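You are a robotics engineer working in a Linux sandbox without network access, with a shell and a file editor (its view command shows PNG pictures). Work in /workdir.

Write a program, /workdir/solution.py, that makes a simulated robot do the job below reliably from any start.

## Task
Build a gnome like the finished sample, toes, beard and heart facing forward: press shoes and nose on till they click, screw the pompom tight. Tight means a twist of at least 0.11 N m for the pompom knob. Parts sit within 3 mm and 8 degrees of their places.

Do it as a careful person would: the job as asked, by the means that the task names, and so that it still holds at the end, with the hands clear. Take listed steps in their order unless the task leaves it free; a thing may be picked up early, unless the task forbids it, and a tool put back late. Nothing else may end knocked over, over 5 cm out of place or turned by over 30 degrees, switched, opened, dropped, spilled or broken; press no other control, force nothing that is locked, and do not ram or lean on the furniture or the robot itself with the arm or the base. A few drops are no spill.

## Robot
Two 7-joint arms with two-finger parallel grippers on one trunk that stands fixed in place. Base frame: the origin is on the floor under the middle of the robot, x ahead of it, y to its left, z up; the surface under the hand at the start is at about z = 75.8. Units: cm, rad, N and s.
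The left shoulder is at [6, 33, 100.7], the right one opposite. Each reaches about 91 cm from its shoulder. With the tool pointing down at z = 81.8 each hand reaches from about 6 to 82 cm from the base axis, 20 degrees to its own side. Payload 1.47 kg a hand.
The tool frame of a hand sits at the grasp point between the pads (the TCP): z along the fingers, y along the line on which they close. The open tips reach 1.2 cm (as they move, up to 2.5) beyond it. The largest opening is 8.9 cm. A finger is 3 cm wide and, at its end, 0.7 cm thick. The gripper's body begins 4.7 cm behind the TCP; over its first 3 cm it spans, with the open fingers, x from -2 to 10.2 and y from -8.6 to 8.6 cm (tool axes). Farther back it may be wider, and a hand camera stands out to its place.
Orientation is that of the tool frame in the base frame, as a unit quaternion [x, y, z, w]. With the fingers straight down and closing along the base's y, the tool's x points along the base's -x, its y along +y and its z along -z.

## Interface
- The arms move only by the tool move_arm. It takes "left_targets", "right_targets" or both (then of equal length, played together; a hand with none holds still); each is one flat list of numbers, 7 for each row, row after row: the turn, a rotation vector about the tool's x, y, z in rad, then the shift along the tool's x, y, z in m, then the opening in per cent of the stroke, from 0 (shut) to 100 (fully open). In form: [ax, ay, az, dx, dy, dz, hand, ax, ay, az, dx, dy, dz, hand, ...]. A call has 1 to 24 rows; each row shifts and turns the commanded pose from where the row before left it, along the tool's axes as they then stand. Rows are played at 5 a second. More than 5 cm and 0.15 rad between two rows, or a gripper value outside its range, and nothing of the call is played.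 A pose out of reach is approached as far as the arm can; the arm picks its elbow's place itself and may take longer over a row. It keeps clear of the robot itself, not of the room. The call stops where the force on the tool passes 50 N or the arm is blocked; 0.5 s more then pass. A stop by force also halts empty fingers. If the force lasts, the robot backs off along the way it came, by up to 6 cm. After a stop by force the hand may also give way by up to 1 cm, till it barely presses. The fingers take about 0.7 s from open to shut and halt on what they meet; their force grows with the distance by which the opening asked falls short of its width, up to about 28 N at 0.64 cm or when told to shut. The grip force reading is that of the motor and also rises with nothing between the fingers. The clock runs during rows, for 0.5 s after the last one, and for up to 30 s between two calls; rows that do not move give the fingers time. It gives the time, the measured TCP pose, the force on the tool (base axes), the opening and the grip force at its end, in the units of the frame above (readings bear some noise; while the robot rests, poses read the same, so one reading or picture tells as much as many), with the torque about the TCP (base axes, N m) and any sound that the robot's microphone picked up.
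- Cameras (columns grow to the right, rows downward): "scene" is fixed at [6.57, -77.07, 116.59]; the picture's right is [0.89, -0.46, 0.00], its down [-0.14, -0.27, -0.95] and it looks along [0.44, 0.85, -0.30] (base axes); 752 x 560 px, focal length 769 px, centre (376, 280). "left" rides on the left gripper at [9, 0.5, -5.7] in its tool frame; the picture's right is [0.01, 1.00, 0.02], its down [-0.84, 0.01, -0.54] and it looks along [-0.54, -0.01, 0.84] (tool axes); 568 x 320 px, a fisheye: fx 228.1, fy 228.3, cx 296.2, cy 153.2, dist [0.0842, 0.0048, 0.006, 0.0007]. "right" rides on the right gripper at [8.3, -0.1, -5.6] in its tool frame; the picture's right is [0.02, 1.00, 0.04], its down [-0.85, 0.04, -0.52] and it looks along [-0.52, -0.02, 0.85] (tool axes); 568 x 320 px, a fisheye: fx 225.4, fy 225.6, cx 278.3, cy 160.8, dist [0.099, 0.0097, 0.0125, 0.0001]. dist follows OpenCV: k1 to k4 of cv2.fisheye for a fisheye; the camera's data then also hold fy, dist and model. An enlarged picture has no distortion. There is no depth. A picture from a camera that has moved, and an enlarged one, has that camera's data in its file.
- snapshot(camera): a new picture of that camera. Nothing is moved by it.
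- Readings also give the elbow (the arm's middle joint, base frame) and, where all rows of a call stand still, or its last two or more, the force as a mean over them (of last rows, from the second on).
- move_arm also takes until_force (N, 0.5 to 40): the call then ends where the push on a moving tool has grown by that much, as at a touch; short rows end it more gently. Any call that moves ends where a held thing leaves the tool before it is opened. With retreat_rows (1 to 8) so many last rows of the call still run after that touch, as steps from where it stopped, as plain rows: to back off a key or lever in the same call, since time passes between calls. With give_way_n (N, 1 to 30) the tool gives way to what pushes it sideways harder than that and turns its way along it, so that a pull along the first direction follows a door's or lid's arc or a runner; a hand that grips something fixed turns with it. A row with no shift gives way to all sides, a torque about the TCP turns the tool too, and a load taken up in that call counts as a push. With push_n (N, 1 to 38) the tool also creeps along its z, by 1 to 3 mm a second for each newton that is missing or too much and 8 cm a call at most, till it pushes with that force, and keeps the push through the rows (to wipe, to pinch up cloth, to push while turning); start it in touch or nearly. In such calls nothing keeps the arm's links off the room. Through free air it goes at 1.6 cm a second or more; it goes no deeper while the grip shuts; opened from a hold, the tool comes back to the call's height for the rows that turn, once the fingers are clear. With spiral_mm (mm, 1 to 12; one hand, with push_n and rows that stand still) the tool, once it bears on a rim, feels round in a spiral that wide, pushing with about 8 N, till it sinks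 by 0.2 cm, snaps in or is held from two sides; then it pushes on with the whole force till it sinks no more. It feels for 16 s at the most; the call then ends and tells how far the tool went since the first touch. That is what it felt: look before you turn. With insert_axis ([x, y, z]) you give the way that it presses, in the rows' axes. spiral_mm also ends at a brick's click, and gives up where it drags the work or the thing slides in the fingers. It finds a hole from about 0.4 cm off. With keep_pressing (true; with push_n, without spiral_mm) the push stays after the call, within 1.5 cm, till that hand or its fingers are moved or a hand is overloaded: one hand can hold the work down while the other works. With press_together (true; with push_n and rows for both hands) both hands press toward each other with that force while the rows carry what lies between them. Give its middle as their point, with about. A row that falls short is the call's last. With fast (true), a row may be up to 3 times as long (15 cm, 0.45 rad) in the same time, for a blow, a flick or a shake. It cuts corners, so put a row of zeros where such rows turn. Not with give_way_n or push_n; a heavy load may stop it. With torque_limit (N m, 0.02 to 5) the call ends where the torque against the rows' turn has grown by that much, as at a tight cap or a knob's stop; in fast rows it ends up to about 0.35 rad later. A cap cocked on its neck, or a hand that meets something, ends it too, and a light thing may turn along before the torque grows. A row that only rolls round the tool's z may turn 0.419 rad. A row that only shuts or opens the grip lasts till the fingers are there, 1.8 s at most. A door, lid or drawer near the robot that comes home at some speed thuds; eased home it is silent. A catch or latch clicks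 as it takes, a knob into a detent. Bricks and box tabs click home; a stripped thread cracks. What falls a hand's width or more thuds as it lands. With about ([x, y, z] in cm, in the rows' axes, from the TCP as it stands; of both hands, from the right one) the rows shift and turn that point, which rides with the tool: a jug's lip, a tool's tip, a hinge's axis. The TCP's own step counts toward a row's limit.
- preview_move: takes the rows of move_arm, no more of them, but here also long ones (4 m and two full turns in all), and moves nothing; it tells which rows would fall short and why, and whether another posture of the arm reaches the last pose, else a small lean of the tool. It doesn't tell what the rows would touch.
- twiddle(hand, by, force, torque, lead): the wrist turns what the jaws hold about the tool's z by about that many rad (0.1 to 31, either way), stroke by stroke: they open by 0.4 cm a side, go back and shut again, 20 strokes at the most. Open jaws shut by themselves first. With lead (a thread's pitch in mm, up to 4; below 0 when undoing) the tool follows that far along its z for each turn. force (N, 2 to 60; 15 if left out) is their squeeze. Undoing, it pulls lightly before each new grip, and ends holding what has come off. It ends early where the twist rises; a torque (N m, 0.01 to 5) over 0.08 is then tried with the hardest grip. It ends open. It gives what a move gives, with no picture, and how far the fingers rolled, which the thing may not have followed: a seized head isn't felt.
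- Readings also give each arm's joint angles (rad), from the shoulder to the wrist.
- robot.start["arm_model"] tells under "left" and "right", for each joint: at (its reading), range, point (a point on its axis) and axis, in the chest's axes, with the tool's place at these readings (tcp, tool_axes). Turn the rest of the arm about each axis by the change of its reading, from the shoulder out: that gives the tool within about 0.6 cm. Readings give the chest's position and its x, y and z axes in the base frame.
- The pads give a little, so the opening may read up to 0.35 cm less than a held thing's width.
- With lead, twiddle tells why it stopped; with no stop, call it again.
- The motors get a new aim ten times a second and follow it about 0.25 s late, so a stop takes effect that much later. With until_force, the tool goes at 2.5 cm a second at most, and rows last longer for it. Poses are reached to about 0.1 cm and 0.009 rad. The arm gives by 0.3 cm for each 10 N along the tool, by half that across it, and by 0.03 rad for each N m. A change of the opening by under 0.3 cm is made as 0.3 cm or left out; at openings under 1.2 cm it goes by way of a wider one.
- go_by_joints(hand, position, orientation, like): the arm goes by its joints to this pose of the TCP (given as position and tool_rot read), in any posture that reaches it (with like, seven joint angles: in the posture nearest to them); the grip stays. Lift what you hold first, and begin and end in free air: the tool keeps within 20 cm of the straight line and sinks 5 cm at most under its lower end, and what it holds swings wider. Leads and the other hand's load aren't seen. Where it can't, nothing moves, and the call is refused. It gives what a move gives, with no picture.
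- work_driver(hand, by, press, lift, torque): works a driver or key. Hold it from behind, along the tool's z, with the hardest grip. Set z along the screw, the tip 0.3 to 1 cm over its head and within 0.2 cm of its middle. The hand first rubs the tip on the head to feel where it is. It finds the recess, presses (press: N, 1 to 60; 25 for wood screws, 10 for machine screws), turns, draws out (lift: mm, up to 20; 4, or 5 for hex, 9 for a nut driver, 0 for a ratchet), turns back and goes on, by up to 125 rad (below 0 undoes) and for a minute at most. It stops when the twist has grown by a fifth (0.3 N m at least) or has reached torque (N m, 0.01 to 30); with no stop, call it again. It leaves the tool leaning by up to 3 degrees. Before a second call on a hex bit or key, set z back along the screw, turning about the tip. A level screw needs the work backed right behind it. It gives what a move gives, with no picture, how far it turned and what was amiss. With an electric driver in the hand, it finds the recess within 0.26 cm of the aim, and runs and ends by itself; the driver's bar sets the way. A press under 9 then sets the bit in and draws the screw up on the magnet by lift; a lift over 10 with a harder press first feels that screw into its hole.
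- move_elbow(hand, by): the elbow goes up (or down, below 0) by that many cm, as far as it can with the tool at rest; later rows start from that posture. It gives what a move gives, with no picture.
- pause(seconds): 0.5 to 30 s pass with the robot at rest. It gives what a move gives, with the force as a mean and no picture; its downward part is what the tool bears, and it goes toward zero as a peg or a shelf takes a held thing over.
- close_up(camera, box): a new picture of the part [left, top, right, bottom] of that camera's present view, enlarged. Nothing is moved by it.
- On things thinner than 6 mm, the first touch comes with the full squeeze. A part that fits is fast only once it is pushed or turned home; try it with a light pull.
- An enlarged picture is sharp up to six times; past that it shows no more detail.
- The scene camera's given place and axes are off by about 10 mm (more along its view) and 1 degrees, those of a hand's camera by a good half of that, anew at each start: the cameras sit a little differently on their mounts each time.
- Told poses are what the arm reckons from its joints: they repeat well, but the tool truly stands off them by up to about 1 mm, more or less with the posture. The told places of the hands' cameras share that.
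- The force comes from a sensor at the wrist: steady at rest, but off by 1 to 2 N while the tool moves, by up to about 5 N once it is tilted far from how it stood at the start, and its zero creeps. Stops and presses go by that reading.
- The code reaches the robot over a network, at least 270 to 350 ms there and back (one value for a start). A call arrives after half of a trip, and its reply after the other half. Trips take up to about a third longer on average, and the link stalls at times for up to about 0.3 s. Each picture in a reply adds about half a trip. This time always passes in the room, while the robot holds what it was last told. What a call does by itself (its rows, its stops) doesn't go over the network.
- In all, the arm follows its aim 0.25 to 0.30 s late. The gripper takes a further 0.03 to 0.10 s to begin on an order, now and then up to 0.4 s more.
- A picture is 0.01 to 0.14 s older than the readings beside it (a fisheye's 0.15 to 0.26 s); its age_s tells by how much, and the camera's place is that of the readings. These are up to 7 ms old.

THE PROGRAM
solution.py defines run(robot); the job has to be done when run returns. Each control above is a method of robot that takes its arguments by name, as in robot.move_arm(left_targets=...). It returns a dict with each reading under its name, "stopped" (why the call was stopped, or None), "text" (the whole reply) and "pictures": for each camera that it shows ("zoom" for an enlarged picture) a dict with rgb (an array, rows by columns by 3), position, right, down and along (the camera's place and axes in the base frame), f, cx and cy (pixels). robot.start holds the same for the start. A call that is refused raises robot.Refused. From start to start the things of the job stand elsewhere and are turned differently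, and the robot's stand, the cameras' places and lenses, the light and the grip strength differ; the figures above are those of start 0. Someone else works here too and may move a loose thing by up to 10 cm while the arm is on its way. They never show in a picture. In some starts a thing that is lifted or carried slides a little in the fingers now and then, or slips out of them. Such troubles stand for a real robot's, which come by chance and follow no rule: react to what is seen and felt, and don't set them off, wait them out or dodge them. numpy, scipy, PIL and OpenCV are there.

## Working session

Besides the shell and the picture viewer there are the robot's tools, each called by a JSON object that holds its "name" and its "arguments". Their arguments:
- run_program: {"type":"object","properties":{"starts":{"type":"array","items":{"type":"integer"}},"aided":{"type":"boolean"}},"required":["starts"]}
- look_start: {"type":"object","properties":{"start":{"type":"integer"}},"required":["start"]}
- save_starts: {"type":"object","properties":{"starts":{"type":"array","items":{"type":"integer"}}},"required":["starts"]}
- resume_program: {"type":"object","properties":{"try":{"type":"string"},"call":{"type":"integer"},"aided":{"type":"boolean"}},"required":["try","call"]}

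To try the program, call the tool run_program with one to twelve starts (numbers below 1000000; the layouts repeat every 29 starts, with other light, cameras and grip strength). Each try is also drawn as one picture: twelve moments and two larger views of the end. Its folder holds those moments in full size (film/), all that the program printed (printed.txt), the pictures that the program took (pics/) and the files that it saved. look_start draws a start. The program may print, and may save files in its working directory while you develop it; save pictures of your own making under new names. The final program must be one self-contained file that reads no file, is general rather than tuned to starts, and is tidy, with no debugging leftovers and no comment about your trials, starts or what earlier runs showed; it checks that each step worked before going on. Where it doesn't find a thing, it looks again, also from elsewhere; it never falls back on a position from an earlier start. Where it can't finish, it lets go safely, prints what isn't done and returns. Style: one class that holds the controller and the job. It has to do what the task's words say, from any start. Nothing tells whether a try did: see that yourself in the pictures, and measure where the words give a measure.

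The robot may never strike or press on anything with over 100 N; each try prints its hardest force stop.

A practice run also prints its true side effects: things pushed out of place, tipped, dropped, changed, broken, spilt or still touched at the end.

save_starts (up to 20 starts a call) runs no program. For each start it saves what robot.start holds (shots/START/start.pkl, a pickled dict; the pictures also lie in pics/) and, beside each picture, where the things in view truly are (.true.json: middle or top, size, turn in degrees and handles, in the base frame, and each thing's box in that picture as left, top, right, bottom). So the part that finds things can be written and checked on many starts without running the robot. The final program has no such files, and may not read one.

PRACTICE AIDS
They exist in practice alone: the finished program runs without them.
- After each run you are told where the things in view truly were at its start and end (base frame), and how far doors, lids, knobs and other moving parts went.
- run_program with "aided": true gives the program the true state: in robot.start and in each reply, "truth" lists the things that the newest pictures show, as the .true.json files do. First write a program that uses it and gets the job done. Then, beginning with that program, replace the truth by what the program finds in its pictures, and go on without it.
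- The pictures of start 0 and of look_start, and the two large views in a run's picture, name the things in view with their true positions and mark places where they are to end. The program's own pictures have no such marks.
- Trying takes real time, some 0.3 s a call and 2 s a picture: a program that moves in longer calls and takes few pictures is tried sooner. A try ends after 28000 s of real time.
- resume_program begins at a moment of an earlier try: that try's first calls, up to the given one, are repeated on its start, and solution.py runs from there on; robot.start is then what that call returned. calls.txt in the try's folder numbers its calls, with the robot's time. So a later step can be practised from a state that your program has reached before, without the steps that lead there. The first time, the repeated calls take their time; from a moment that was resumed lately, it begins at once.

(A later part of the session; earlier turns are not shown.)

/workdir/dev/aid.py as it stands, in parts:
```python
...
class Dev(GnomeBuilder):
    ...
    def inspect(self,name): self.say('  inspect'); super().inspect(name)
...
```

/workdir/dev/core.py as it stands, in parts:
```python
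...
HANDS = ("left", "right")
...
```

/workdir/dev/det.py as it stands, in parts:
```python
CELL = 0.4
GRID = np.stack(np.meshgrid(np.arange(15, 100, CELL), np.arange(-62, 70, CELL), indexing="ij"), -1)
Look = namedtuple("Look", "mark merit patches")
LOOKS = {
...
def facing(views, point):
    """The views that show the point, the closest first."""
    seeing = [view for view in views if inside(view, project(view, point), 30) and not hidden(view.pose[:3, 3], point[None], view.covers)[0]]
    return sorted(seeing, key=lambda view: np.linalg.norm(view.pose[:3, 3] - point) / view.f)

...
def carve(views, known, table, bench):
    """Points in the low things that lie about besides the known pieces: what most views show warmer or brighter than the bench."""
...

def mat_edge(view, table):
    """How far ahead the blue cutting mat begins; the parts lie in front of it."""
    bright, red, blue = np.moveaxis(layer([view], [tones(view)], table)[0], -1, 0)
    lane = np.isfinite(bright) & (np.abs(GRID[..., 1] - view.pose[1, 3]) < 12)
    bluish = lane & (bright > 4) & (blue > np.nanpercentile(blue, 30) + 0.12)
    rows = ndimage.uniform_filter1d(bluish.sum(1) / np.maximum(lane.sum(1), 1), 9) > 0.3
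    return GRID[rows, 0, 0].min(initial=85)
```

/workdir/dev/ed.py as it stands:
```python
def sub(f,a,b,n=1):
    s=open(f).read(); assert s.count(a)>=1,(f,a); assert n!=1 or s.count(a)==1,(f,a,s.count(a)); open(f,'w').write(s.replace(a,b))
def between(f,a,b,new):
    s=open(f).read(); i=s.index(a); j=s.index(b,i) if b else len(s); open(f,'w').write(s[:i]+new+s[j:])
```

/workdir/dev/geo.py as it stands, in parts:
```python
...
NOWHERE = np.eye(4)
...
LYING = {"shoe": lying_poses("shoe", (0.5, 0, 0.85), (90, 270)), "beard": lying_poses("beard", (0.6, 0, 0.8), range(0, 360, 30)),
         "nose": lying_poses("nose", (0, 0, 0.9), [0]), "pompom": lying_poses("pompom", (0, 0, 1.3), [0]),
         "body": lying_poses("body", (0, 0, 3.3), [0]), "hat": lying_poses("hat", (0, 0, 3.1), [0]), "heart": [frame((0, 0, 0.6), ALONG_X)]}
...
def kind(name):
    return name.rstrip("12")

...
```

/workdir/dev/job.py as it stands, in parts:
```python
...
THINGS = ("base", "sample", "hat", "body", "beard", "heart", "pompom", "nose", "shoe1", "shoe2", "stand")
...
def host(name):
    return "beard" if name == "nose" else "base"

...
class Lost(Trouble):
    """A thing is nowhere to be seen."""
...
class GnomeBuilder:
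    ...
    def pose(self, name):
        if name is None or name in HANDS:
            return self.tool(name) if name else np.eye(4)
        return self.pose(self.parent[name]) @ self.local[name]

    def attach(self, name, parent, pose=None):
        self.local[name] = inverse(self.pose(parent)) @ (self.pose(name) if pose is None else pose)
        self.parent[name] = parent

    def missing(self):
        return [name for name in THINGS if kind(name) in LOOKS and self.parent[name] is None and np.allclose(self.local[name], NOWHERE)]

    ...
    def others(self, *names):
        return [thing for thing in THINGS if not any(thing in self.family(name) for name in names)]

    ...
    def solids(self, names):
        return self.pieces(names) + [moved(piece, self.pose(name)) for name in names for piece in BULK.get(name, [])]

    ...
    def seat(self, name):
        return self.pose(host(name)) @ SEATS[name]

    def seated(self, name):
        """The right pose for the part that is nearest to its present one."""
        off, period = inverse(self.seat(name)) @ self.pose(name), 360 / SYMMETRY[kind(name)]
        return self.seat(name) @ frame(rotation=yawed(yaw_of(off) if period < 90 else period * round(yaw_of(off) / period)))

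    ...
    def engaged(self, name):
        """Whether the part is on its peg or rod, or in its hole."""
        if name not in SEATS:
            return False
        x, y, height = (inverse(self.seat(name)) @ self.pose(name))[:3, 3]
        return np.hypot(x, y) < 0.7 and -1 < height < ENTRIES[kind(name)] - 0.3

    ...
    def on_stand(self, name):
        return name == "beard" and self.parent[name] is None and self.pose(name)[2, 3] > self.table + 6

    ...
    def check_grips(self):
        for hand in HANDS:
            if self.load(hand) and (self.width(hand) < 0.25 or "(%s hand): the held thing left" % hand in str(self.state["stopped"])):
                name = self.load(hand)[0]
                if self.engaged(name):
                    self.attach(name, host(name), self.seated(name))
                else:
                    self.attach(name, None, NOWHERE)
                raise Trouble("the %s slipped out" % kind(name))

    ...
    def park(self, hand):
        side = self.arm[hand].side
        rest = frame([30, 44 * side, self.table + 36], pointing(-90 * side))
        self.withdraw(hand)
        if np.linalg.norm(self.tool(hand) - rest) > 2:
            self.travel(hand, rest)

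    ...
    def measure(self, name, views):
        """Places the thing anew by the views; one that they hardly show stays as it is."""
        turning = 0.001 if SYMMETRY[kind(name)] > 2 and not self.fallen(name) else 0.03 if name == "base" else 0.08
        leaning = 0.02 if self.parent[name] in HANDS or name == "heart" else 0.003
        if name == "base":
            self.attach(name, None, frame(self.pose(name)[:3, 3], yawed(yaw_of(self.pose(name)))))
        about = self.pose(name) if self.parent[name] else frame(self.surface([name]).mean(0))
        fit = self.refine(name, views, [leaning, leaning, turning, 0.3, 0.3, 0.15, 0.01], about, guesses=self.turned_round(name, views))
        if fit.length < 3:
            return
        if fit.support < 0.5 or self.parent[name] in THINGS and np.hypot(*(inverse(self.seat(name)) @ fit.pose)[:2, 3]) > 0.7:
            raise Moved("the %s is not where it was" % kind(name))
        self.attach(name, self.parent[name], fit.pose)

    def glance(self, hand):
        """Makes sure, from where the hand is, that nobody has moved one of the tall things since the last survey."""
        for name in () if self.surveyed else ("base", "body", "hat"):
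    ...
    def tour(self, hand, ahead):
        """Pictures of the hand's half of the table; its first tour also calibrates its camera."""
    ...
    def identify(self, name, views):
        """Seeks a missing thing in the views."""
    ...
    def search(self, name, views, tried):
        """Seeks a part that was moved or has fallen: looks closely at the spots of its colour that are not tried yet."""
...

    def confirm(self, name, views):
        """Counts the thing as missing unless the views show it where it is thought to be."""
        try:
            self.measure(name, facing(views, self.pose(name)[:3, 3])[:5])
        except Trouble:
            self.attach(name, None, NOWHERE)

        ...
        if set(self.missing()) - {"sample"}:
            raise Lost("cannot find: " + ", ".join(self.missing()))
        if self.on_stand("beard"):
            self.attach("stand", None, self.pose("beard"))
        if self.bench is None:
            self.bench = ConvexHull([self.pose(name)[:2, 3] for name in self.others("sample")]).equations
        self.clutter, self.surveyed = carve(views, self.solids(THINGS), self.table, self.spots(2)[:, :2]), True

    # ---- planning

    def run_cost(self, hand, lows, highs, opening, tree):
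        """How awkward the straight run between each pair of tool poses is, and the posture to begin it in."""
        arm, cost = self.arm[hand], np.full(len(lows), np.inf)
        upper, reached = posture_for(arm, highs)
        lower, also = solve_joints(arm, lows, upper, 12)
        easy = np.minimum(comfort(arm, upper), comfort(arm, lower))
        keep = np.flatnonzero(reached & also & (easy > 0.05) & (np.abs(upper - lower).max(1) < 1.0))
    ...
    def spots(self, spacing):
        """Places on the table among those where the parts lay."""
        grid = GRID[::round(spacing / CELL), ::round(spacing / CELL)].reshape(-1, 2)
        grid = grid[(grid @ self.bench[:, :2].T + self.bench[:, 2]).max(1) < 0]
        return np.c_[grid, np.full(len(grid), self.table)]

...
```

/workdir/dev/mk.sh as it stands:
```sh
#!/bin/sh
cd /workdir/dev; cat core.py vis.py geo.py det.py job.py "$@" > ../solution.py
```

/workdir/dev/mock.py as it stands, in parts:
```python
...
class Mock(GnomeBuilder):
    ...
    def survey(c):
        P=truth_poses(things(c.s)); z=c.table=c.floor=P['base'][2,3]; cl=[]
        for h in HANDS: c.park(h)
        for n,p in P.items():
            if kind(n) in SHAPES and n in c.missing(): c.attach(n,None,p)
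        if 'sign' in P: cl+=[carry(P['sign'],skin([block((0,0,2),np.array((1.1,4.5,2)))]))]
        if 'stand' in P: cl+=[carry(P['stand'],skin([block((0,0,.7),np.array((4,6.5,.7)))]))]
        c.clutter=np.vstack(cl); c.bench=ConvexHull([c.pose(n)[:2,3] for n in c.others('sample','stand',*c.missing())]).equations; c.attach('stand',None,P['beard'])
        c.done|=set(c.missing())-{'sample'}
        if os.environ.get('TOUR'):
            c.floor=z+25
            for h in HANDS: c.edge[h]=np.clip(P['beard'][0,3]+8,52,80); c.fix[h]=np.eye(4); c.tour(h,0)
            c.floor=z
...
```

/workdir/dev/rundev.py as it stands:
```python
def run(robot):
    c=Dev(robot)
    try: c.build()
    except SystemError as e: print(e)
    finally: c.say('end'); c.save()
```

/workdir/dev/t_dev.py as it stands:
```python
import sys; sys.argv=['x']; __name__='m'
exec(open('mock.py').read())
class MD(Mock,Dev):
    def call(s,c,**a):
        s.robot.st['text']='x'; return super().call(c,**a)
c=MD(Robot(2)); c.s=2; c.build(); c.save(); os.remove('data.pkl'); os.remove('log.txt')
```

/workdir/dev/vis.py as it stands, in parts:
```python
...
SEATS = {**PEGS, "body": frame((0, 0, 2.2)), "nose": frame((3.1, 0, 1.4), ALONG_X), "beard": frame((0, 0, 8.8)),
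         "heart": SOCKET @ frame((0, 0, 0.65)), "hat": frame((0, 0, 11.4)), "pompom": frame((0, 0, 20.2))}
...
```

```bash
cd /workdir/dev
cat > e12.py <<'EOF'
from ed import *
f='job.py'
sub(f,'''                if self.engaged(name):
                    self.attach(name, host(name), self.seated(name))
                else:
                    self.attach(name, None, NOWHERE)
''','''                self.attach(name, None, NOWHERE)
''')
sub(f,'''"""Places the thing anew by the views; one that they hardly show stays as it is."""''','''"""Places the thing anew by the views and tells how well they show it; one that they hardly show stays as it is."""''')
sub(f,'''        if fit.length < 3:
            return
''','''        if fit.length < 3:
            return 0.0
''')
sub(f,'''        self.attach(name, self.parent[name], fit.pose)

    def glance''','''        self.attach(name, self.parent[name], fit.pose)
        return fit.support

    def glance''')
between(f,'    def confirm(','    # ---- planning','''    def confirm(self, name, views, enough=0.0):
        """Counts the thing as missing unless the views show it where it is thought to be."""
        with suppress(Moved):
            if self.measure(name, facing(views, self.pose(name)[:3, 3])[:5]) >= enough:
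                return
        self.attach(name, None, NOWHERE)

    def recover(self, name, views, tried):
        """Seeks a thing that has gone: a part may also have dropped onto its own seat."""
        if name in SEATS and host(name) not in self.missing():
            self.attach(name, host(name), self.seat(name))
            self.confirm(name, views, 0.62)
        if name in self.missing() and name in ("base", "sample", "beard", "heart"):
            self.identify(name, views)
        if name in self.missing() and kind(name) in LYING and not {"base", "sample"} & set(self.missing()):
            self.search(name, views, tried)

    def survey(self):
        """Looks the table over, again and again from elsewhere till every thing is found."""
        views, first, tried = [], self.bench is None, {name: [] for name in THINGS}
        for ahead in (0, 6, -8):
            for hand in HANDS:
                self.park(hand)
            self.floor = self.table + 25
            views += [view for hand in HANDS for view in self.tour(hand, ahead)]
            for name in self.others("stand", *self.missing(), *self.done):
                self.confirm(name, views)
            for name in self.missing() if first else ():
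                self.identify(name, views)
            self.floor = self.table + (TALL if first else 9)
            for name in self.missing() if ahead or not first else ():
                self.recover(name, views, tried[name])
            if not self.missing():
                break
        self.floor = self.table
        if set(self.missing()) - {"sample"}:
            raise Lost("cannot find: " + ", ".join(self.missing()))
        if self.on_stand("beard"):
            self.attach("stand", None, self.pose("beard"))
        places = [self.pose(name)[:2, 3] for name in self.others("sample")]
        if first:
            self.bench = ConvexHull(places).equations
        bench, self.surveyed = self.spots(2)[:, :2], True
        self.clutter = np.vstack([carve(views, self.solids(THINGS), self.table, bench), outskirts(np.vstack([bench, places]), self.table)])

''')
sub('det.py','''def mat_edge(''','''def outskirts(places, table):
    """Points that wall off the table far from these places, where tall things may stand."""
    grid = GRID[::8, ::8].reshape(-1, 2)
    away = cKDTree(places).query(grid)[0] * (grid[:, 0] > places[:, 0].min())
    return np.array([(*cell, table + height) for cell, distance in zip(grid, away) if distance > 19
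                     for height in (np.linspace(3, TALL, 5) if distance < 23 else [TALL])])

def mat_edge(''')
sub('det.py','CELL = 0.4\n','CELL = 0.4\nTALL = 16\n')
sub('mock.py',"c.attach('stand',None,P['beard'])\n","c.attach('stand',None,P['beard']); c.clutter=np.vstack([c.clutter,outskirts(c.spots(2)[:,:2],z)])\n")
EOF
python e12.py; export OMP_NUM_THREADS=1; python t_dev.py; (python mock.py $(seq 0 2 28) > /tmp/m1 2>&1 &  python mock.py $(seq 1 2 27) > /tmp/m2 2>&1; wait); cat /tmp/m1 /tmp/m2 | sed -E 's/ [a-z]{3}:[lr][-0-9.]+//g; s/>[-0-9.]+//g; s/calls.*//' | tr '\n' ';'
```

```text
the gnome is built
Still running in the background as job /tmp/bash_jobs.1000/1c032cfda435 (pid 9444).
```

```bash
cat /tmp/bash_jobs.1000/1c032cfda435/stdout; cd /workdir/dev; cat > t_dev2.py <<'EOF'
# checks that Dev's overrides take the same arguments as the builder's
import inspect
exec(''.join(open(f'/workdir/dev/{f}.py').read() for f in 'core vis geo det job aid'.split()))
for n,f in vars(Dev).items():
    if callable(f) and hasattr(GnomeBuilder,n):
        a,b=inspect.signature(f),inspect.signature(getattr(GnomeBuilder,n))
        if len(a.parameters)!=len(b.parameters): print(n,a,b)
    elif callable(f) and 'super' in f.__code__.co_names: print('orphan',n)
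EOF
python t_dev2.py; ./mk.sh aid.py rundev.py
```

```text
the gnome is built
0 t21 P21 t21 P21 t-0 P0 []B''' steady 406 ;2' t21 P21 [] t21 P21 t-0 P0 []B'' steady 444 ;4 t-7'' P-14 t21 P21 t-0 P0 []B'' steady 403 ;6 t-7'' P-14 t21 P21 t-0' P0 []B'' steady 406 ;8 t21 P21 t21 P21 t-0 P0 []B' [']' steady 438 ;10 t21'' P21 [] t14'' P14 [] t-0 P0 []B' []' [] []' [] steady 535 ;12 t14'''' P14 t21'' P21 t-0 P0 []B'' steady 419 ;14 t21 P21 t21 P21 t-0 P0 []B'' steady 415 ;16 t21 P21 ['] t21 P21 t-0 P-0 []B'' steady 438 ;18 t21 P21' t21 P21 t-0 P-0 []B'' steady 418 ;20 t-7'' P-14 t21 P21 t-0 P-0 []B' []' steady 435 ;22' t21 P21 t14'' P14 [] t-0'' P0 []B'' steady 443 ;24 t21 P21 t14'' P14 t12 P0 []B'' steady 400 ;26 t21 P21 t21 P21 t-0 P0 []B'' steady 410 ;28 t21 P21 t21 P21 t12'' P12 []B'' steady 411 ;1 t-7'' P-14 t21 P21 t-0'' P-0 []B'' steady 415 ;3 t21 P21 t21 P21 t-0 P0 []B'' steady 399 ;5 t21 P21 t21 P21 t-0 P-0 []B'' steady 410 ;7 t-7'' P-14 t21 P21 t-0 P0 []B'' steady 396 ;9' t21 P21 t21 P21 t12'' P12 []B''' steady 416 ;11 t21'' P21 t-7'''' P-14 t-0 P0 []B' []' steady 444 ;13 [] t21 P21 t21 P21' t12'' P12 []B' []'' steady 465 ;15 t21 P21' t14'''' P14 t-0 P0 []B''' steady 416 ;17' t21 P21 t21 P21 t-0 P-0 []B'' steady 414 ;19 t-7'' P-14 t21 P21 t12 P0 []B'' steady 407 ;21 t21 P21 t-7'' P-14 t-0 P-0 []B'' steady 404 ;23 t-7'' P-14 t-7'' P-14 t-0 P-0 []B''' steady 397 ;25 t21 P21 t21 P21 t-0'' P0 []B' []' steady 425 ;27 t21 P21 t21 P21 t-0 P-0 []B'' steady 417 ;feed (self, hand, goal, *a) (self, hand, goal, limit, step=0.2, depth=inf)
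```

{"name": "run_program", "arguments": {"starts": [340,345,348,349,351,352,357,358], "aided": true}}

```text
start 340: the program ran to its end; ended at 948 s after 552 calls; force stops 0; side effects: none; picture: runs/034_start340/film.png
truly, at the start (base frame, cm): log slice base middle [43.8, -9.0, 86.6], turned 113.0 degrees; gnome body middle [27.5, -14.1, 79.2], turned -43.0 degrees; gnome beard middle [43.9, 21.7, 81.9], turned -66.0 degrees; gnome hat middle [45.2, -33.4, 80.3], turned -141.0 degrees; heart pick middle [39.6, 6.6, 76.5], turned -117.0 degrees; gnome shoe middle [38.5, -28.3, 77.0], turned -135.0 degrees; gnome shoe middle [33.2, -6.5, 77.0], turned 67.0 degrees; gnome nose middle [35.5, -23.5, 76.9], turned -31.0 degrees; pompom knob middle [29.4, 9.3, 77.3], turned 79.0 degrees; finished sample gnome middle [40.7, 35.2, 87.4], turned -79.0 degrees; drying stand middle [45.0, 19.5, 80.0], turned -66.0 degrees; loose rose head middle [58.2, -14.9, 78.1], turned -71.0 degrees; sample sign middle [30.2, 27.1, 77.9], turned -56.0 degrees; loose rose head middle [57.1, -24.2, 78.1], turned -92.0 degrees; small wooden heart middle [59.1, -3.9, 76.8], turned 23.0 degrees; hot glue stick middle [57.9, 4.3, 76.8], turned 139.0 degrees
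truly, at the end (base frame, cm): log slice base middle [43.6, -8.9, 86.6], turned 111.0 degrees; gnome body middle [33.0, -19.7, 79.2], turned -42.0 degrees; gnome beard middle [43.9, 21.7, 81.9], turned -66.0 degrees; gnome hat middle [45.2, -33.4, 80.3], turned -141.0 degrees; heart pick middle [39.6, 6.6, 76.5], turned -117.0 degrees; gnome shoe middle [48.5, -16.4, 77.0], turned 46.0 degrees; gnome shoe middle [47.7, -5.3, 79.2], turned 109.0 degrees; gnome nose middle [35.5, -23.5, 76.9], turned -31.0 degrees; pompom knob middle [29.4, 9.3, 77.3], turned 79.0 degrees; finished sample gnome middle [40.7, 35.2, 87.4], turned -79.0 degrees; sample sign middle [30.2, 27.1, 77.9], turned -56.0 degrees; heat tool switch middle [41.9, 63.4, 81.4], slid to -0.0 (shut 0.0, open 1.3); craft heat tool middle [40.1, 60.9, 78.6], turned -126.0 degrees; spare floral wire middle [54.2, -48.0, 76.2]; drying stand middle [45.0, 19.5, 80.0], turned -66.0 degrees
truly, parts that move: heat tool switch slides from 0 (shut) to 13 (open) mm: -0 at the start, -0 to -0 on the way, -0 at the end
shoe2: the shoe slipped out
shoe2: something is in the right hand's way
shoe2: something is in the right hand's way
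shoe2: something is in the left hand's way
shoe2: something is in the right hand's way
too many surveys

start 345: the program ran to its end; ended at 1556 s after 941 calls; force stops 1, the hardest at 50 N; side effects: none; picture: runs/034_start345/film.png
truly, at the start (base frame, cm): log slice base middle [51.9, -18.1, 87.6], turned -99.0 degrees; gnome body middle [38.1, -40.5, 80.1], turned 11.0 degrees; gnome beard middle [59.0, 9.0, 82.8], turned -104.0 degrees; gnome hat middle [52.2, -35.2, 81.3], turned -93.0 degrees; heart pick middle [43.5, -1.9, 77.4], turned 149.0 degrees; gnome shoe middle [43.1, -24.0, 77.9], turned -51.0 degrees; gnome shoe middle [48.1, 7.2, 77.9], turned -178.0 degrees; gnome nose middle [40.7, -34.5, 77.9], turned 79.0 degrees; pompom knob middle [39.4, -13.1, 78.2], turned 165.0 degrees; sample sign middle [46.8, 17.6, 78.8], turned -113.0 degrees; finished sample gnome middle [63.3, 22.8, 88.4], turned -102.0 degrees; drying stand middle [58.5, 6.6, 80.9], turned -104.0 degrees; loose rose head middle [60.1, -39.7, 79.0], turned -85.0 degrees; loose rose head middle [69.7, -28.2, 79.0], turned -68.0 degrees; small wooden heart middle [71.4, -18.3, 77.7], turned 40.0 degrees; pliers middle [73.0, 4.0, 77.9], turned 59.0 degrees
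truly, at the end (base frame, cm): log slice base middle [50.8, -11.1, 87.6], turned -43.0 degrees; gnome body middle [50.8, -10.9, 82.3], turned -14.0 degrees; gnome beard middle [50.5, -11.4, 84.8], turned -43.0 degrees; gnome hat middle [50.8, -11.0, 92.6], turned -121.0 degrees; heart pick middle [54.1, -15.4, 83.4], turned -41.0 degrees; gnome shoe middle [45.8, -13.5, 80.1], turned -43.0 degrees; gnome shoe middle [48.7, -16.2, 80.1], turned -43.0 degrees; gnome nose middle [48.1, -13.9, 87.1], turned -43.0 degrees; pompom knob middle [50.8, -11.0, 98.4], turned 154.0 degrees
truly, parts that move: heat tool switch slides from 0 (shut) to 13 (open) mm: -0 at the start, -0 to -0 on the way, -0 at the end
shoe2: stopped (right hand): the force on the tool passed its limit at 50 N (the readings are from after the stop); the commanded pose is now the measured one
the gnome is built

start 348: the program ran to its end; ended at 1697 s after 940 calls; force stops 0; side effects: none; picture: runs/034_start348/film.png
truly, at the start (base frame, cm): log slice base middle [54.8, -3.2, 86.6], turned -36.0 degrees; gnome body middle [45.9, -26.7, 79.1], turned 22.0 degrees; gnome beard middle [51.1, 24.3, 81.8], turned -86.0 degrees; gnome hat middle [40.3, -18.7, 80.2], turned 97.0 degrees; heart pick middle [41.4, 16.9, 76.4], turned -32.0 degrees; gnome shoe middle [61.8, -27.5, 76.9], turned 178.0 degrees; gnome shoe middle [31.2, 25.2, 76.9], turned -10.0 degrees; gnome nose middle [43.1, 3.6, 76.8], turned -110.0 degrees; pompom knob middle [41.3, 25.4, 77.2], turned -176.0 degrees; finished sample gnome middle [43.0, 45.6, 87.3], turned -71.0 degrees; sample sign middle [31.3, 36.0, 77.8], turned -33.0 degrees; drying stand middle [50.7, 21.9, 79.9], turned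 -100.0 degrees; hot glue stick middle [63.7, 23.9, 76.7], turned 120.0 degrees; pliers middle [67.0, 35.5, 76.9], turned 137.0 degrees; hot glue stick middle [65.5, 18.5, 76.7], turned 106.0 degrees; round pin dish middle [68.7, 45.1, 77.0], turned 107.0 degrees
truly, at the end (base frame, cm): log slice base middle [54.8, -3.5, 86.6], turned -36.0 degrees; gnome body middle [54.9, -3.4, 81.3], turned -41.0 degrees; gnome beard middle [54.5, -3.9, 83.8], turned -35.0 degrees; gnome hat middle [54.8, -3.4, 91.6], turned 133.0 degrees; heart pick middle [58.9, -7.6, 82.4], turned 143.0 degrees; gnome shoe middle [50.1, -6.4, 79.1], turned -37.0 degrees; gnome shoe middle [53.4, -8.8, 79.1], turned -36.0 degrees; gnome nose middle [52.5, -6.7, 86.1], turned 145.0 degrees; pompom knob middle [54.8, -3.4, 97.4], turned 148.0 degrees; finished sample gnome middle [43.0, 45.6, 87.3], turned -71.0 degrees; sample sign middle [31.3, 36.0, 77.8], turned -33.0 degrees; heat tool switch middle [37.3, 74.6, 81.4], slid to -0.0 (shut 0.0, open 1.3)
truly, parts that move: heat tool switch slides from 0 (shut) to 13 (open) mm: -0 at the start, -0 to -0 on the way, -0 at the end
heart: missed the heart
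the gnome is built

start 349: the program ran to its end; ended at 1481 s after 900 calls; force stops 0; side effects: spare rose was pushed out of place; spare rose was pushed out of place; picture: runs/034_start349/film.png
truly, at the start (base frame, cm): log slice base middle [55.2, -9.2, 86.0], turned -81.0 degrees; gnome body middle [41.5, -38.0, 78.5], turned -20.0 degrees; gnome beard middle [57.4, 12.4, 81.2], turned -97.0 degrees; gnome hat middle [56.6, -27.3, 79.7], turned -9.0 degrees; heart pick middle [42.4, -11.0, 75.8], turned 164.0 degrees; gnome shoe middle [51.7, -22.5, 76.3], turned 14.0 degrees; gnome shoe middle [40.1, -26.8, 76.3], turned -145.0 degrees; gnome nose middle [46.5, 20.2, 76.3], turned -41.0 degrees; pompom knob middle [44.8, 9.8, 76.6], turned 40.0 degrees; drying stand middle [56.8, 9.9, 79.3], turned -105.0 degrees; sample sign middle [37.6, 32.4, 77.2], turned -87.0 degrees; finished sample gnome middle [51.9, 36.9, 86.8], turned -86.0 degrees; pliers middle [68.5, 24.5, 76.3], turned 91.0 degrees; hot glue stick middle [73.3, 8.5, 76.1], turned 117.0 degrees; small wooden heart middle [66.9, -6.5, 76.1], turned 80.0 degrees; hot glue stick middle [75.1, 1.7, 76.1], turned 94.0 degrees
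truly, at the end (base frame, cm): log slice base middle [55.1, -9.2, 86.0], turned -81.0 degrees; gnome body middle [55.2, -9.0, 80.7], turned -118.0 degrees; gnome beard middle [54.8, -9.2, 83.2], turned -80.0 degrees; gnome hat middle [72.1, -16.7, 77.5], turned -84.0 degrees; heart pick middle [55.1, -15.0, 81.8], turned 102.0 degrees; gnome shoe middle [50.4, -11.8, 78.5], turned -81.0 degrees; gnome shoe middle [49.8, -7.9, 78.5], turned -83.0 degrees; gnome nose middle [51.3, -9.8, 85.5], turned 100.0 degrees; pompom knob middle [44.8, 9.8, 76.6], turned 40.0 degrees; sample sign middle [37.6, 32.4, 77.2], turned -87.0 degrees; finished sample gnome middle [51.9, 36.9, 86.8], turned -86.0 degrees; heat tool switch middle [48.0, 62.8, 80.8], slid to 0.0 (shut 0.0, open 1.3); craft heat tool middle [50.1, 60.7, 77.9], turned -44.0 degrees
truly, parts that move: heat tool switch slides from 0 (shut) to 13 (open) mm: 0 at the start, 0 to 0 on the way, 0 at the end
hat: the hat slipped out
hat: the hat is not where it was
hat: the hat is not where it was
hat: the hat is not where it was
hat: the hat is not where it was
too many surveys

start 351: the program ran to its end; ended at 2948 s after 1673 calls; force stops 0; side effects: none; picture: runs/034_start351/film.png
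truly, at the start (base frame, cm): log slice base middle [52.0, 0.5, 86.6], turned 177.0 degrees; gnome body middle [57.9, -19.8, 79.2], turned -67.0 degrees; gnome beard middle [48.1, 25.4, 81.9], turned -78.0 degrees; gnome hat middle [59.9, -11.0, 80.3], turned 120.0 degrees; heart pick middle [51.8, 12.8, 76.5], turned -69.0 degrees; gnome shoe middle [40.4, 10.7, 77.0], turned -92.0 degrees; gnome shoe middle [43.5, -21.2, 77.0], turned -99.0 degrees; gnome nose middle [35.7, 8.7, 76.9], turned -88.0 degrees; pompom knob middle [36.0, 25.5, 77.3], turned -22.0 degrees; finished sample gnome middle [45.3, 38.9, 87.4], turned -64.0 degrees; drying stand middle [48.6, 23.0, 80.0], turned -78.0 degrees; pliers middle [58.6, 32.0, 77.0], turned 95.0 degrees; sample sign middle [33.0, 38.2, 77.9], turned -107.0 degrees; loose rose head middle [68.4, -16.4, 78.1], turned 80.0 degrees; hot glue stick middle [68.2, 18.9, 76.8], turned 100.0 degrees; round pin dish middle [71.1, 33.9, 77.1], turned 48.0 degrees
truly, at the end (base frame, cm): log slice base middle [52.1, 0.5, 86.6], turned 177.0 degrees; gnome body middle [52.1, 0.4, 81.4], turned 121.0 degrees; gnome beard middle [52.2, 0.9, 83.9], turned 177.0 degrees; gnome hat middle [52.2, 0.3, 91.7], turned 102.0 degrees; heart pick middle [46.8, 1.8, 82.5], turned 177.0 degrees; gnome shoe middle [54.4, 5.5, 79.2], turned 177.0 degrees; gnome shoe middle [50.5, 5.7, 79.2], turned 177.0 degrees; gnome nose middle [52.4, 4.4, 86.2], turned -3.0 degrees; pompom knob middle [52.2, 0.4, 97.5], turned -83.0 degrees; finished sample gnome middle [45.3, 38.9, 87.4], turned -64.0 degrees; sample sign middle [33.0, 38.2, 77.9], turned -107.0 degrees; heat tool switch middle [44.4, 69.8, 81.5], slid to -0.0 (shut 0.0, open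 1.3); craft heat tool middle [44.4, 66.8, 78.6], turned -90.0 degrees; drying stand middle [48.7, 22.9, 80.0], turned -78.0 degrees
truly, parts that move: heat tool switch slides from 0 (shut) to 13 (open) mm: -0 at the start, -0 to -0 on the way, -0 at the end
body: the body slipped out
body: cannot find: body
nose: missed the nose
hat: the hat slipped out
the gnome is built

start 352: the program ran to its end; ended at 1363 s after 821 calls; force stops 0; side effects: none; picture: runs/034_start352/film.png
truly, at the start (base frame, cm): log slice base middle [38.9, -27.7, 87.3], turned -99.0 degrees; gnome body middle [43.2, -3.8, 79.9], turned -66.0 degrees; gnome beard middle [49.5, 14.5, 82.5], turned -84.0 degrees; gnome hat middle [51.6, -21.9, 81.0], turned 147.0 degrees; heart pick middle [38.1, 9.0, 77.2], turned -15.0 degrees; gnome shoe middle [50.5, -12.2, 77.6], turned -65.0 degrees; gnome shoe middle [34.6, -5.0, 77.6], turned 24.0 degrees; gnome nose middle [42.9, -10.4, 77.6], turned -51.0 degrees; pompom knob middle [35.1, -13.0, 78.0], turned -102.0 degrees; drying stand middle [49.8, 12.0, 80.7], turned -84.0 degrees; loose rose head middle [61.7, -16.7, 78.8], turned -23.0 degrees; loose rose head middle [64.9, -24.8, 78.8], turned -111.0 degrees; finished sample gnome middle [51.6, 33.8, 88.1], turned -85.0 degrees; sample sign middle [37.6, 37.2, 78.6], turned -127.0 degrees; loose rose head middle [68.7, -38.1, 78.8], turned -141.0 degrees; spare floral wire middle [62.8, -45.7, 77.0]
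truly, at the end (base frame, cm): log slice base middle [39.0, -27.4, 87.3], turned -95.0 degrees; gnome body middle [39.2, -27.3, 82.1], turned -161.0 degrees; gnome beard middle [38.5, -27.2, 84.5], turned -94.0 degrees; gnome hat middle [39.2, -27.3, 92.4], turned -129.0 degrees; heart pick middle [37.6, -33.0, 83.2], turned -93.0 degrees; gnome shoe middle [33.8, -28.9, 79.8], turned -95.0 degrees; gnome shoe middle [34.1, -24.9, 79.8], turned -95.0 degrees; gnome nose middle [35.1, -27.0, 86.9], turned 86.0 degrees; pompom knob middle [39.2, -27.3, 98.1], turned -131.0 degrees; sample sign middle [37.6, 37.2, 78.6], turned -127.0 degrees; finished sample gnome middle [51.6, 33.8, 88.1], turned -85.0 degrees; heat tool switch middle [48.5, 60.5, 82.1], slid to 0.0 (shut 0.0, open 1.3); craft heat tool middle [47.3, 57.8, 79.3], turned -114.0 degrees
truly, parts that move: heat tool switch slides from 0 (shut) to 13 (open) mm: 0 at the start, 0 to 0 on the way, 0 at the end
the gnome is built

start 357: the program ran to its end; ended at 1339 s after 820 calls; force stops 0; side effects: none; picture: runs/034_start357/film.png
truly, at the start (base frame, cm): log slice base middle [57.8, -3.1, 86.2], turned -72.0 degrees; gnome body middle [69.9, -42.3, 78.7], turned -124.0 degrees; gnome beard middle [53.6, 17.4, 81.4], turned -59.0 degrees; gnome hat middle [58.1, -26.3, 79.9], turned 136.0 degrees; heart pick middle [44.4, 11.1, 76.0], turned 154.0 degrees; gnome shoe middle [51.6, -25.1, 76.5], turned -88.0 degrees; gnome shoe middle [47.0, 5.2, 76.5], turned 7.0 degrees; gnome nose middle [43.3, -6.8, 76.5], turned -177.0 degrees; pompom knob middle [57.5, -16.3, 76.8], turned 110.0 degrees; finished sample gnome middle [49.0, 29.6, 87.0], turned -60.0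 degrees; sample sign middle [36.6, 28.2, 77.4], turned -53.0 degrees; drying stand middle [54.8, 15.2, 79.5], turned -62.0 degrees; pliers middle [65.3, 19.5, 76.5], turned 111.0 degrees; heat tool switch middle [48.7, 52.8, 81.0], slid to 0.0 (shut 0.0, open 1.3); craft heat tool middle [50.8, 50.6, 78.1], turned -47.0 degrees; small wooden heart middle [70.4, -7.9, 76.3], turned 92.0 degrees
truly, at the end (base frame, cm): log slice base middle [57.9, -3.3, 86.2], turned -71.0 degrees; gnome body middle [58.1, -3.3, 80.9], turned 58.0 degrees; gnome beard middle [57.5, -3.4, 83.4], turned -73.0 degrees; gnome hat middle [58.0, -3.3, 91.2], turned 78.0 degrees; heart pick middle [59.1, -8.8, 82.0], turned 110.0 degrees; gnome shoe middle [52.4, -3.0, 78.7], turned -72.0 degrees; gnome shoe middle [53.7, -6.8, 78.7], turned -70.0 degrees; gnome nose middle [54.1, -4.4, 85.7], turned 107.0 degrees; pompom knob middle [58.0, -3.2, 97.0], turned 85.0 degrees; heat tool switch middle [48.7, 52.8, 81.0], slid to 0.0 (shut 0.0, open 1.3); sample sign middle [36.6, 28.2, 77.4], turned -53.0 degrees; finished sample gnome middle [49.0, 29.6, 87.0], turned -60.0 degrees; craft heat tool middle [50.8, 50.6, 78.1], turned -47.0 degrees
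truly, parts that move: heat tool switch slides from 0 (shut) to 13 (open) mm: 0 at the start, 0 to 0 on the way, 0 at the end
the gnome is built

start 358: the program crashed; ended at 1229 s after 758 calls; force stops 0; side effects: gnome base is still touched; picture: runs/034_start358/film.png
truly, at the start (base frame, cm): log slice base middle [67.7, 6.3, 87.3], turned 12.0 degrees; gnome body middle [63.5, -25.7, 79.9], turned -126.0 degrees; gnome beard middle [66.7, 24.2, 82.6], turned -102.0 degrees; gnome hat middle [68.7, -14.2, 81.0], turned -21.0 degrees; heart pick middle [53.3, -7.5, 77.2], turned 66.0 degrees; gnome shoe middle [57.0, -13.4, 77.7], turned -33.0 degrees; gnome shoe middle [77.1, -11.9, 77.7], turned 30.0 degrees; gnome nose middle [54.4, 26.1, 77.6], turned -81.0 degrees; pompom knob middle [71.9, -19.4, 78.0], turned 141.0 degrees; sample sign middle [49.1, 38.0, 78.6], turned -83.0 degrees; finished sample gnome middle [59.6, 43.9, 88.1], turned -67.0 degrees; drying stand middle [66.9, 21.7, 80.7], turned -89.0 degrees
truly, at the end (base frame, cm): log slice base middle [65.3, 6.2, 87.4], turned 12.0 degrees; gnome body middle [65.1, 6.3, 82.2], turned 111.0 degrees; gnome beard middle [65.3, 5.8, 84.6], turned 12.0 degrees; gnome hat middle [68.7, -14.2, 81.0], turned -21.0 degrees; heart pick middle [71.1, 6.7, 83.2], turned 20.0 degrees; gnome shoe middle [64.3, 0.7, 79.9], turned 13.0 degrees; gnome shoe middle [68.2, 1.6, 79.9], turned 13.0 degrees; gnome nose middle [66.1, 2.4, 86.9], turned -168.0 degrees; pompom knob middle [71.9, -19.4, 78.0], turned 141.0 degrees; drying stand middle [66.9, 21.7, 80.7], turned -89.0 degrees; small wooden heart middle [81.4, 7.5, 77.5], turned 108.0 degrees; hot glue stick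 middle [84.1, 17.0, 77.5], turned 109.0 degrees; small wooden heart middle [86.8, 11.3, 77.5], turned 142.0 degrees; loose rose head middle [87.4, -2.6, 78.8], turned -46.0 degrees; pliers middle [75.2, 31.0, 77.7], turned 100.0 degrees; hot glue stick middle [86.6, 22.4, 77.5], turned 108.0 degrees
truly, parts that move: heat tool switch slides from 0 (shut) to 13 (open) mm: 0 at the start, 0 to 0 on the way, 0 at the end
Traceback (most recent call last):
  File "solution.py", line 1881, in run
    try: c.build()
         ~~~~~~~^^
  File "solution.py", line 1762, in build
    self.install(name)
    ~~~~~~~~~~~~^^^^^^
  File "solution.py", line 1851, in install
    try: super().install(name)
         ~~~~~~~~~~~~~~~^^^^^^
  File "solution.py", line 1703, in install
    return self.make_way(name)
           ~~~~~~~~~~~~~^^^^^^
  File "solution.py", line 1674, in make_way
    self.set_down("base", self.plan_base(name))
    ~~~~~~~~~~~~~^^^^^^^^^^^^^^^^^^^^^^^^^^^^^^
  File "solution.py", line 1875, in set_down
    self.say('-- set down',name); super().set_down(name,takes)
                                  ~~~~~~~~~~~~~~~~^^^^^^^^^^^^
  File "solution.py", line 1495, in set_down
    self.feed(hand, shifted(goal, 2 * aside - 0.6 * UP), 2.5, 0.25)
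    ~~~~~~~~~^^^^^^^^^^^^^^^^^^^^^^^^^^^^^^^^^^^^^^^^^^^^^^^^^^^^^^
  File "solution.py", line 1839, in feed
    self.say('  feed',' '.join('%.2f:%.0f'%((r[hand+'_position']-p0)@ax,(f0-r[hand+'_contact_force'])@ax) for *_,r in self.log[k:]),*['h %.2f'%self.height(n) for n in self.load(hand)[:1]])
                                                                                                                                               ~~~~~~~~~~~^^^
  File "solution.py", line 796, in height
    return (inverse(self.seat(name)) @ self.pose(name))[2, 3]
                    ~~~~~~~~~^^^^^^
  File "solution.py", line 787, in seat
    return self.pose(host(name)) @ SEATS[name]
                                   ~~~~~^^^^^^
KeyError: 'base'
```

```bash
cd /workdir; ls; cd dev; wc -l core.py vis.py geo.py det.py job.py aid.py; cat mk.sh; cat lg.sh; python st.py 34
```

```text
all.txt
dev
lib_truth.py
mont.py
pics
runs
shots
solution.py
start0
   217 core.py
   175 vis.py
   147 geo.py
   132 det.py
  1099 job.py
   108 aid.py
  1878 total
#!/bin/sh
cd /workdir/dev; cat core.py vis.py geo.py det.py job.py "$@" > ../solution.py
#!/bin/sh
# compact log: lg.sh run start
sed -e 's/stops so far: [0-9]*, the hardest at [0-9]* N//' /workdir/runs/$(printf %03d $1)_start$2/log.txt | grep -vE '^#[0-9]+ t[0-9]+ +(move|go_b) .* w [0-9.]+ *$' | grep -v ' found ' | sed -e 's/  */ /g; s/-0\. /0 /g; s/0\. /0 /g; s/\[ /[/g; s/ \]/]/g' | cut -c1-170
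340: |sh1..*[pu] |sh2 (12 bas 0.00) (13 bod 0.31) <#174 the shoe slipped out> (18 bod 0.03) (23 bod 0.03)[ex] (25 sho 0.32)[ex] |sh2[se] <#298 something is in the right hand's w> |sh2 <#380 something is in the right hand's w> |sh2 <#464 something is in the left hand's wa> |sh2 <#548 something is in the right hand's w>
345: |sh1.*. (17 sho 0.65) |sh2 (21 bod 0.00) <#231 stopped (right hand): the force on>[se]. (24 bas 0.06) |sh2.*. |boy (48 bas 0.51).. |noe...*[pu][se]. |bed (79 bas 0.00).. |het[wa].. |hat (110 bas 0.00).. |pomx[wa]x[be][be]
348: |sh1.*. |sh2 (21 bod 0.00)..*[pu] |boy.. |noe...*[pu][se]. |bed (63 bas 0.00).. |het <#580 missed the heart> (80 hea 0.23) (82 hea 0.10) |het[re][wa].. |hat.. |pom (115 bas 0.00)x[be][be]
349: |sh1 (5 bas 0.00).*. |sh2 (12 bod 0.53)..*[pu] |boy.. |noe...*[pu][se]. |bed (59 bas 0.00).. |het[wa] (75 bas 0.65).. |hat <#592 the hat slipped out> (90 hat 0.64) |hat (91 hat 0.37) <#670 the hat is not where it was> (94 hat 0.64) |hat (96 hat 0.39) <#746 the hat is not where it was> (99 hat 0.63) |hat (101 hat 0.34) <#822 the hat is not where it was> (104 hat 0.61) |hat (106 hat 0.28) <#898 the hat is not where it was>
351: |sh1x[wa].*. |sh2 (16 hat 0.00).*. |boy (28 hat 0.00) <#239 the body slipped out> (36 bod 0.07)[ex][ex][ex] (47 bod 0.05)[ex][ex][ex] (58 bod 0.06)[ex][ex][ex] (69 bod 0.05)[ex] |boy[se].[ex] |boy[se] (77 bas 0.00).[ex] |boy.. |noe (96 hat 0.00). <#935 missed the nose>[se]. (106 nos 0.24)[ex] |noe...*[pu][se]. |bed (128 bas 0.00).. |het (139 hat 0.00)[wa].. |hat <#1344 the hat slipped out> (158 hat 0.59)[ex] |hat.. |pomx[be][be] |het.
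352: |sh1.*. |sh2x[wa]..*[pu] |boy (28 bas 0.00).. |noe (40 bas 0.00)..*.[se]. |bed (55 bea 0.65).. |het (71 bas 0.00)[wa].. |hat.. |pomx[wa] (108 pom 0.00)xxxxx.[be][be][be]
357: |sh1..*[pu] |sh2 (12 bas 0.00)..*[pu] |boy[re].. |noe (39 hat 0.00)..*.[se]. |bed (59 bas 0.00).. |het[wa]xxx.. |hat (96 bas 0.00).. |pomx[be][be]
358: |sh1[se]. |sh1 (6 bod 0.00) (7 hat 0.00)[re]..*[pu] |sh2 (19 bod 0.00) (20 hat 0.00)..*[pu] |boy (33 hat 0.00)[re].. |noe[se]x |noe. (55 hat 0.00)..*[pu][se]. |bed (67 hat 0.00)[re][re] (71 bas 0.00).. |het[se] (82 hat 0.00). |het[wa].. |hat[se]
```

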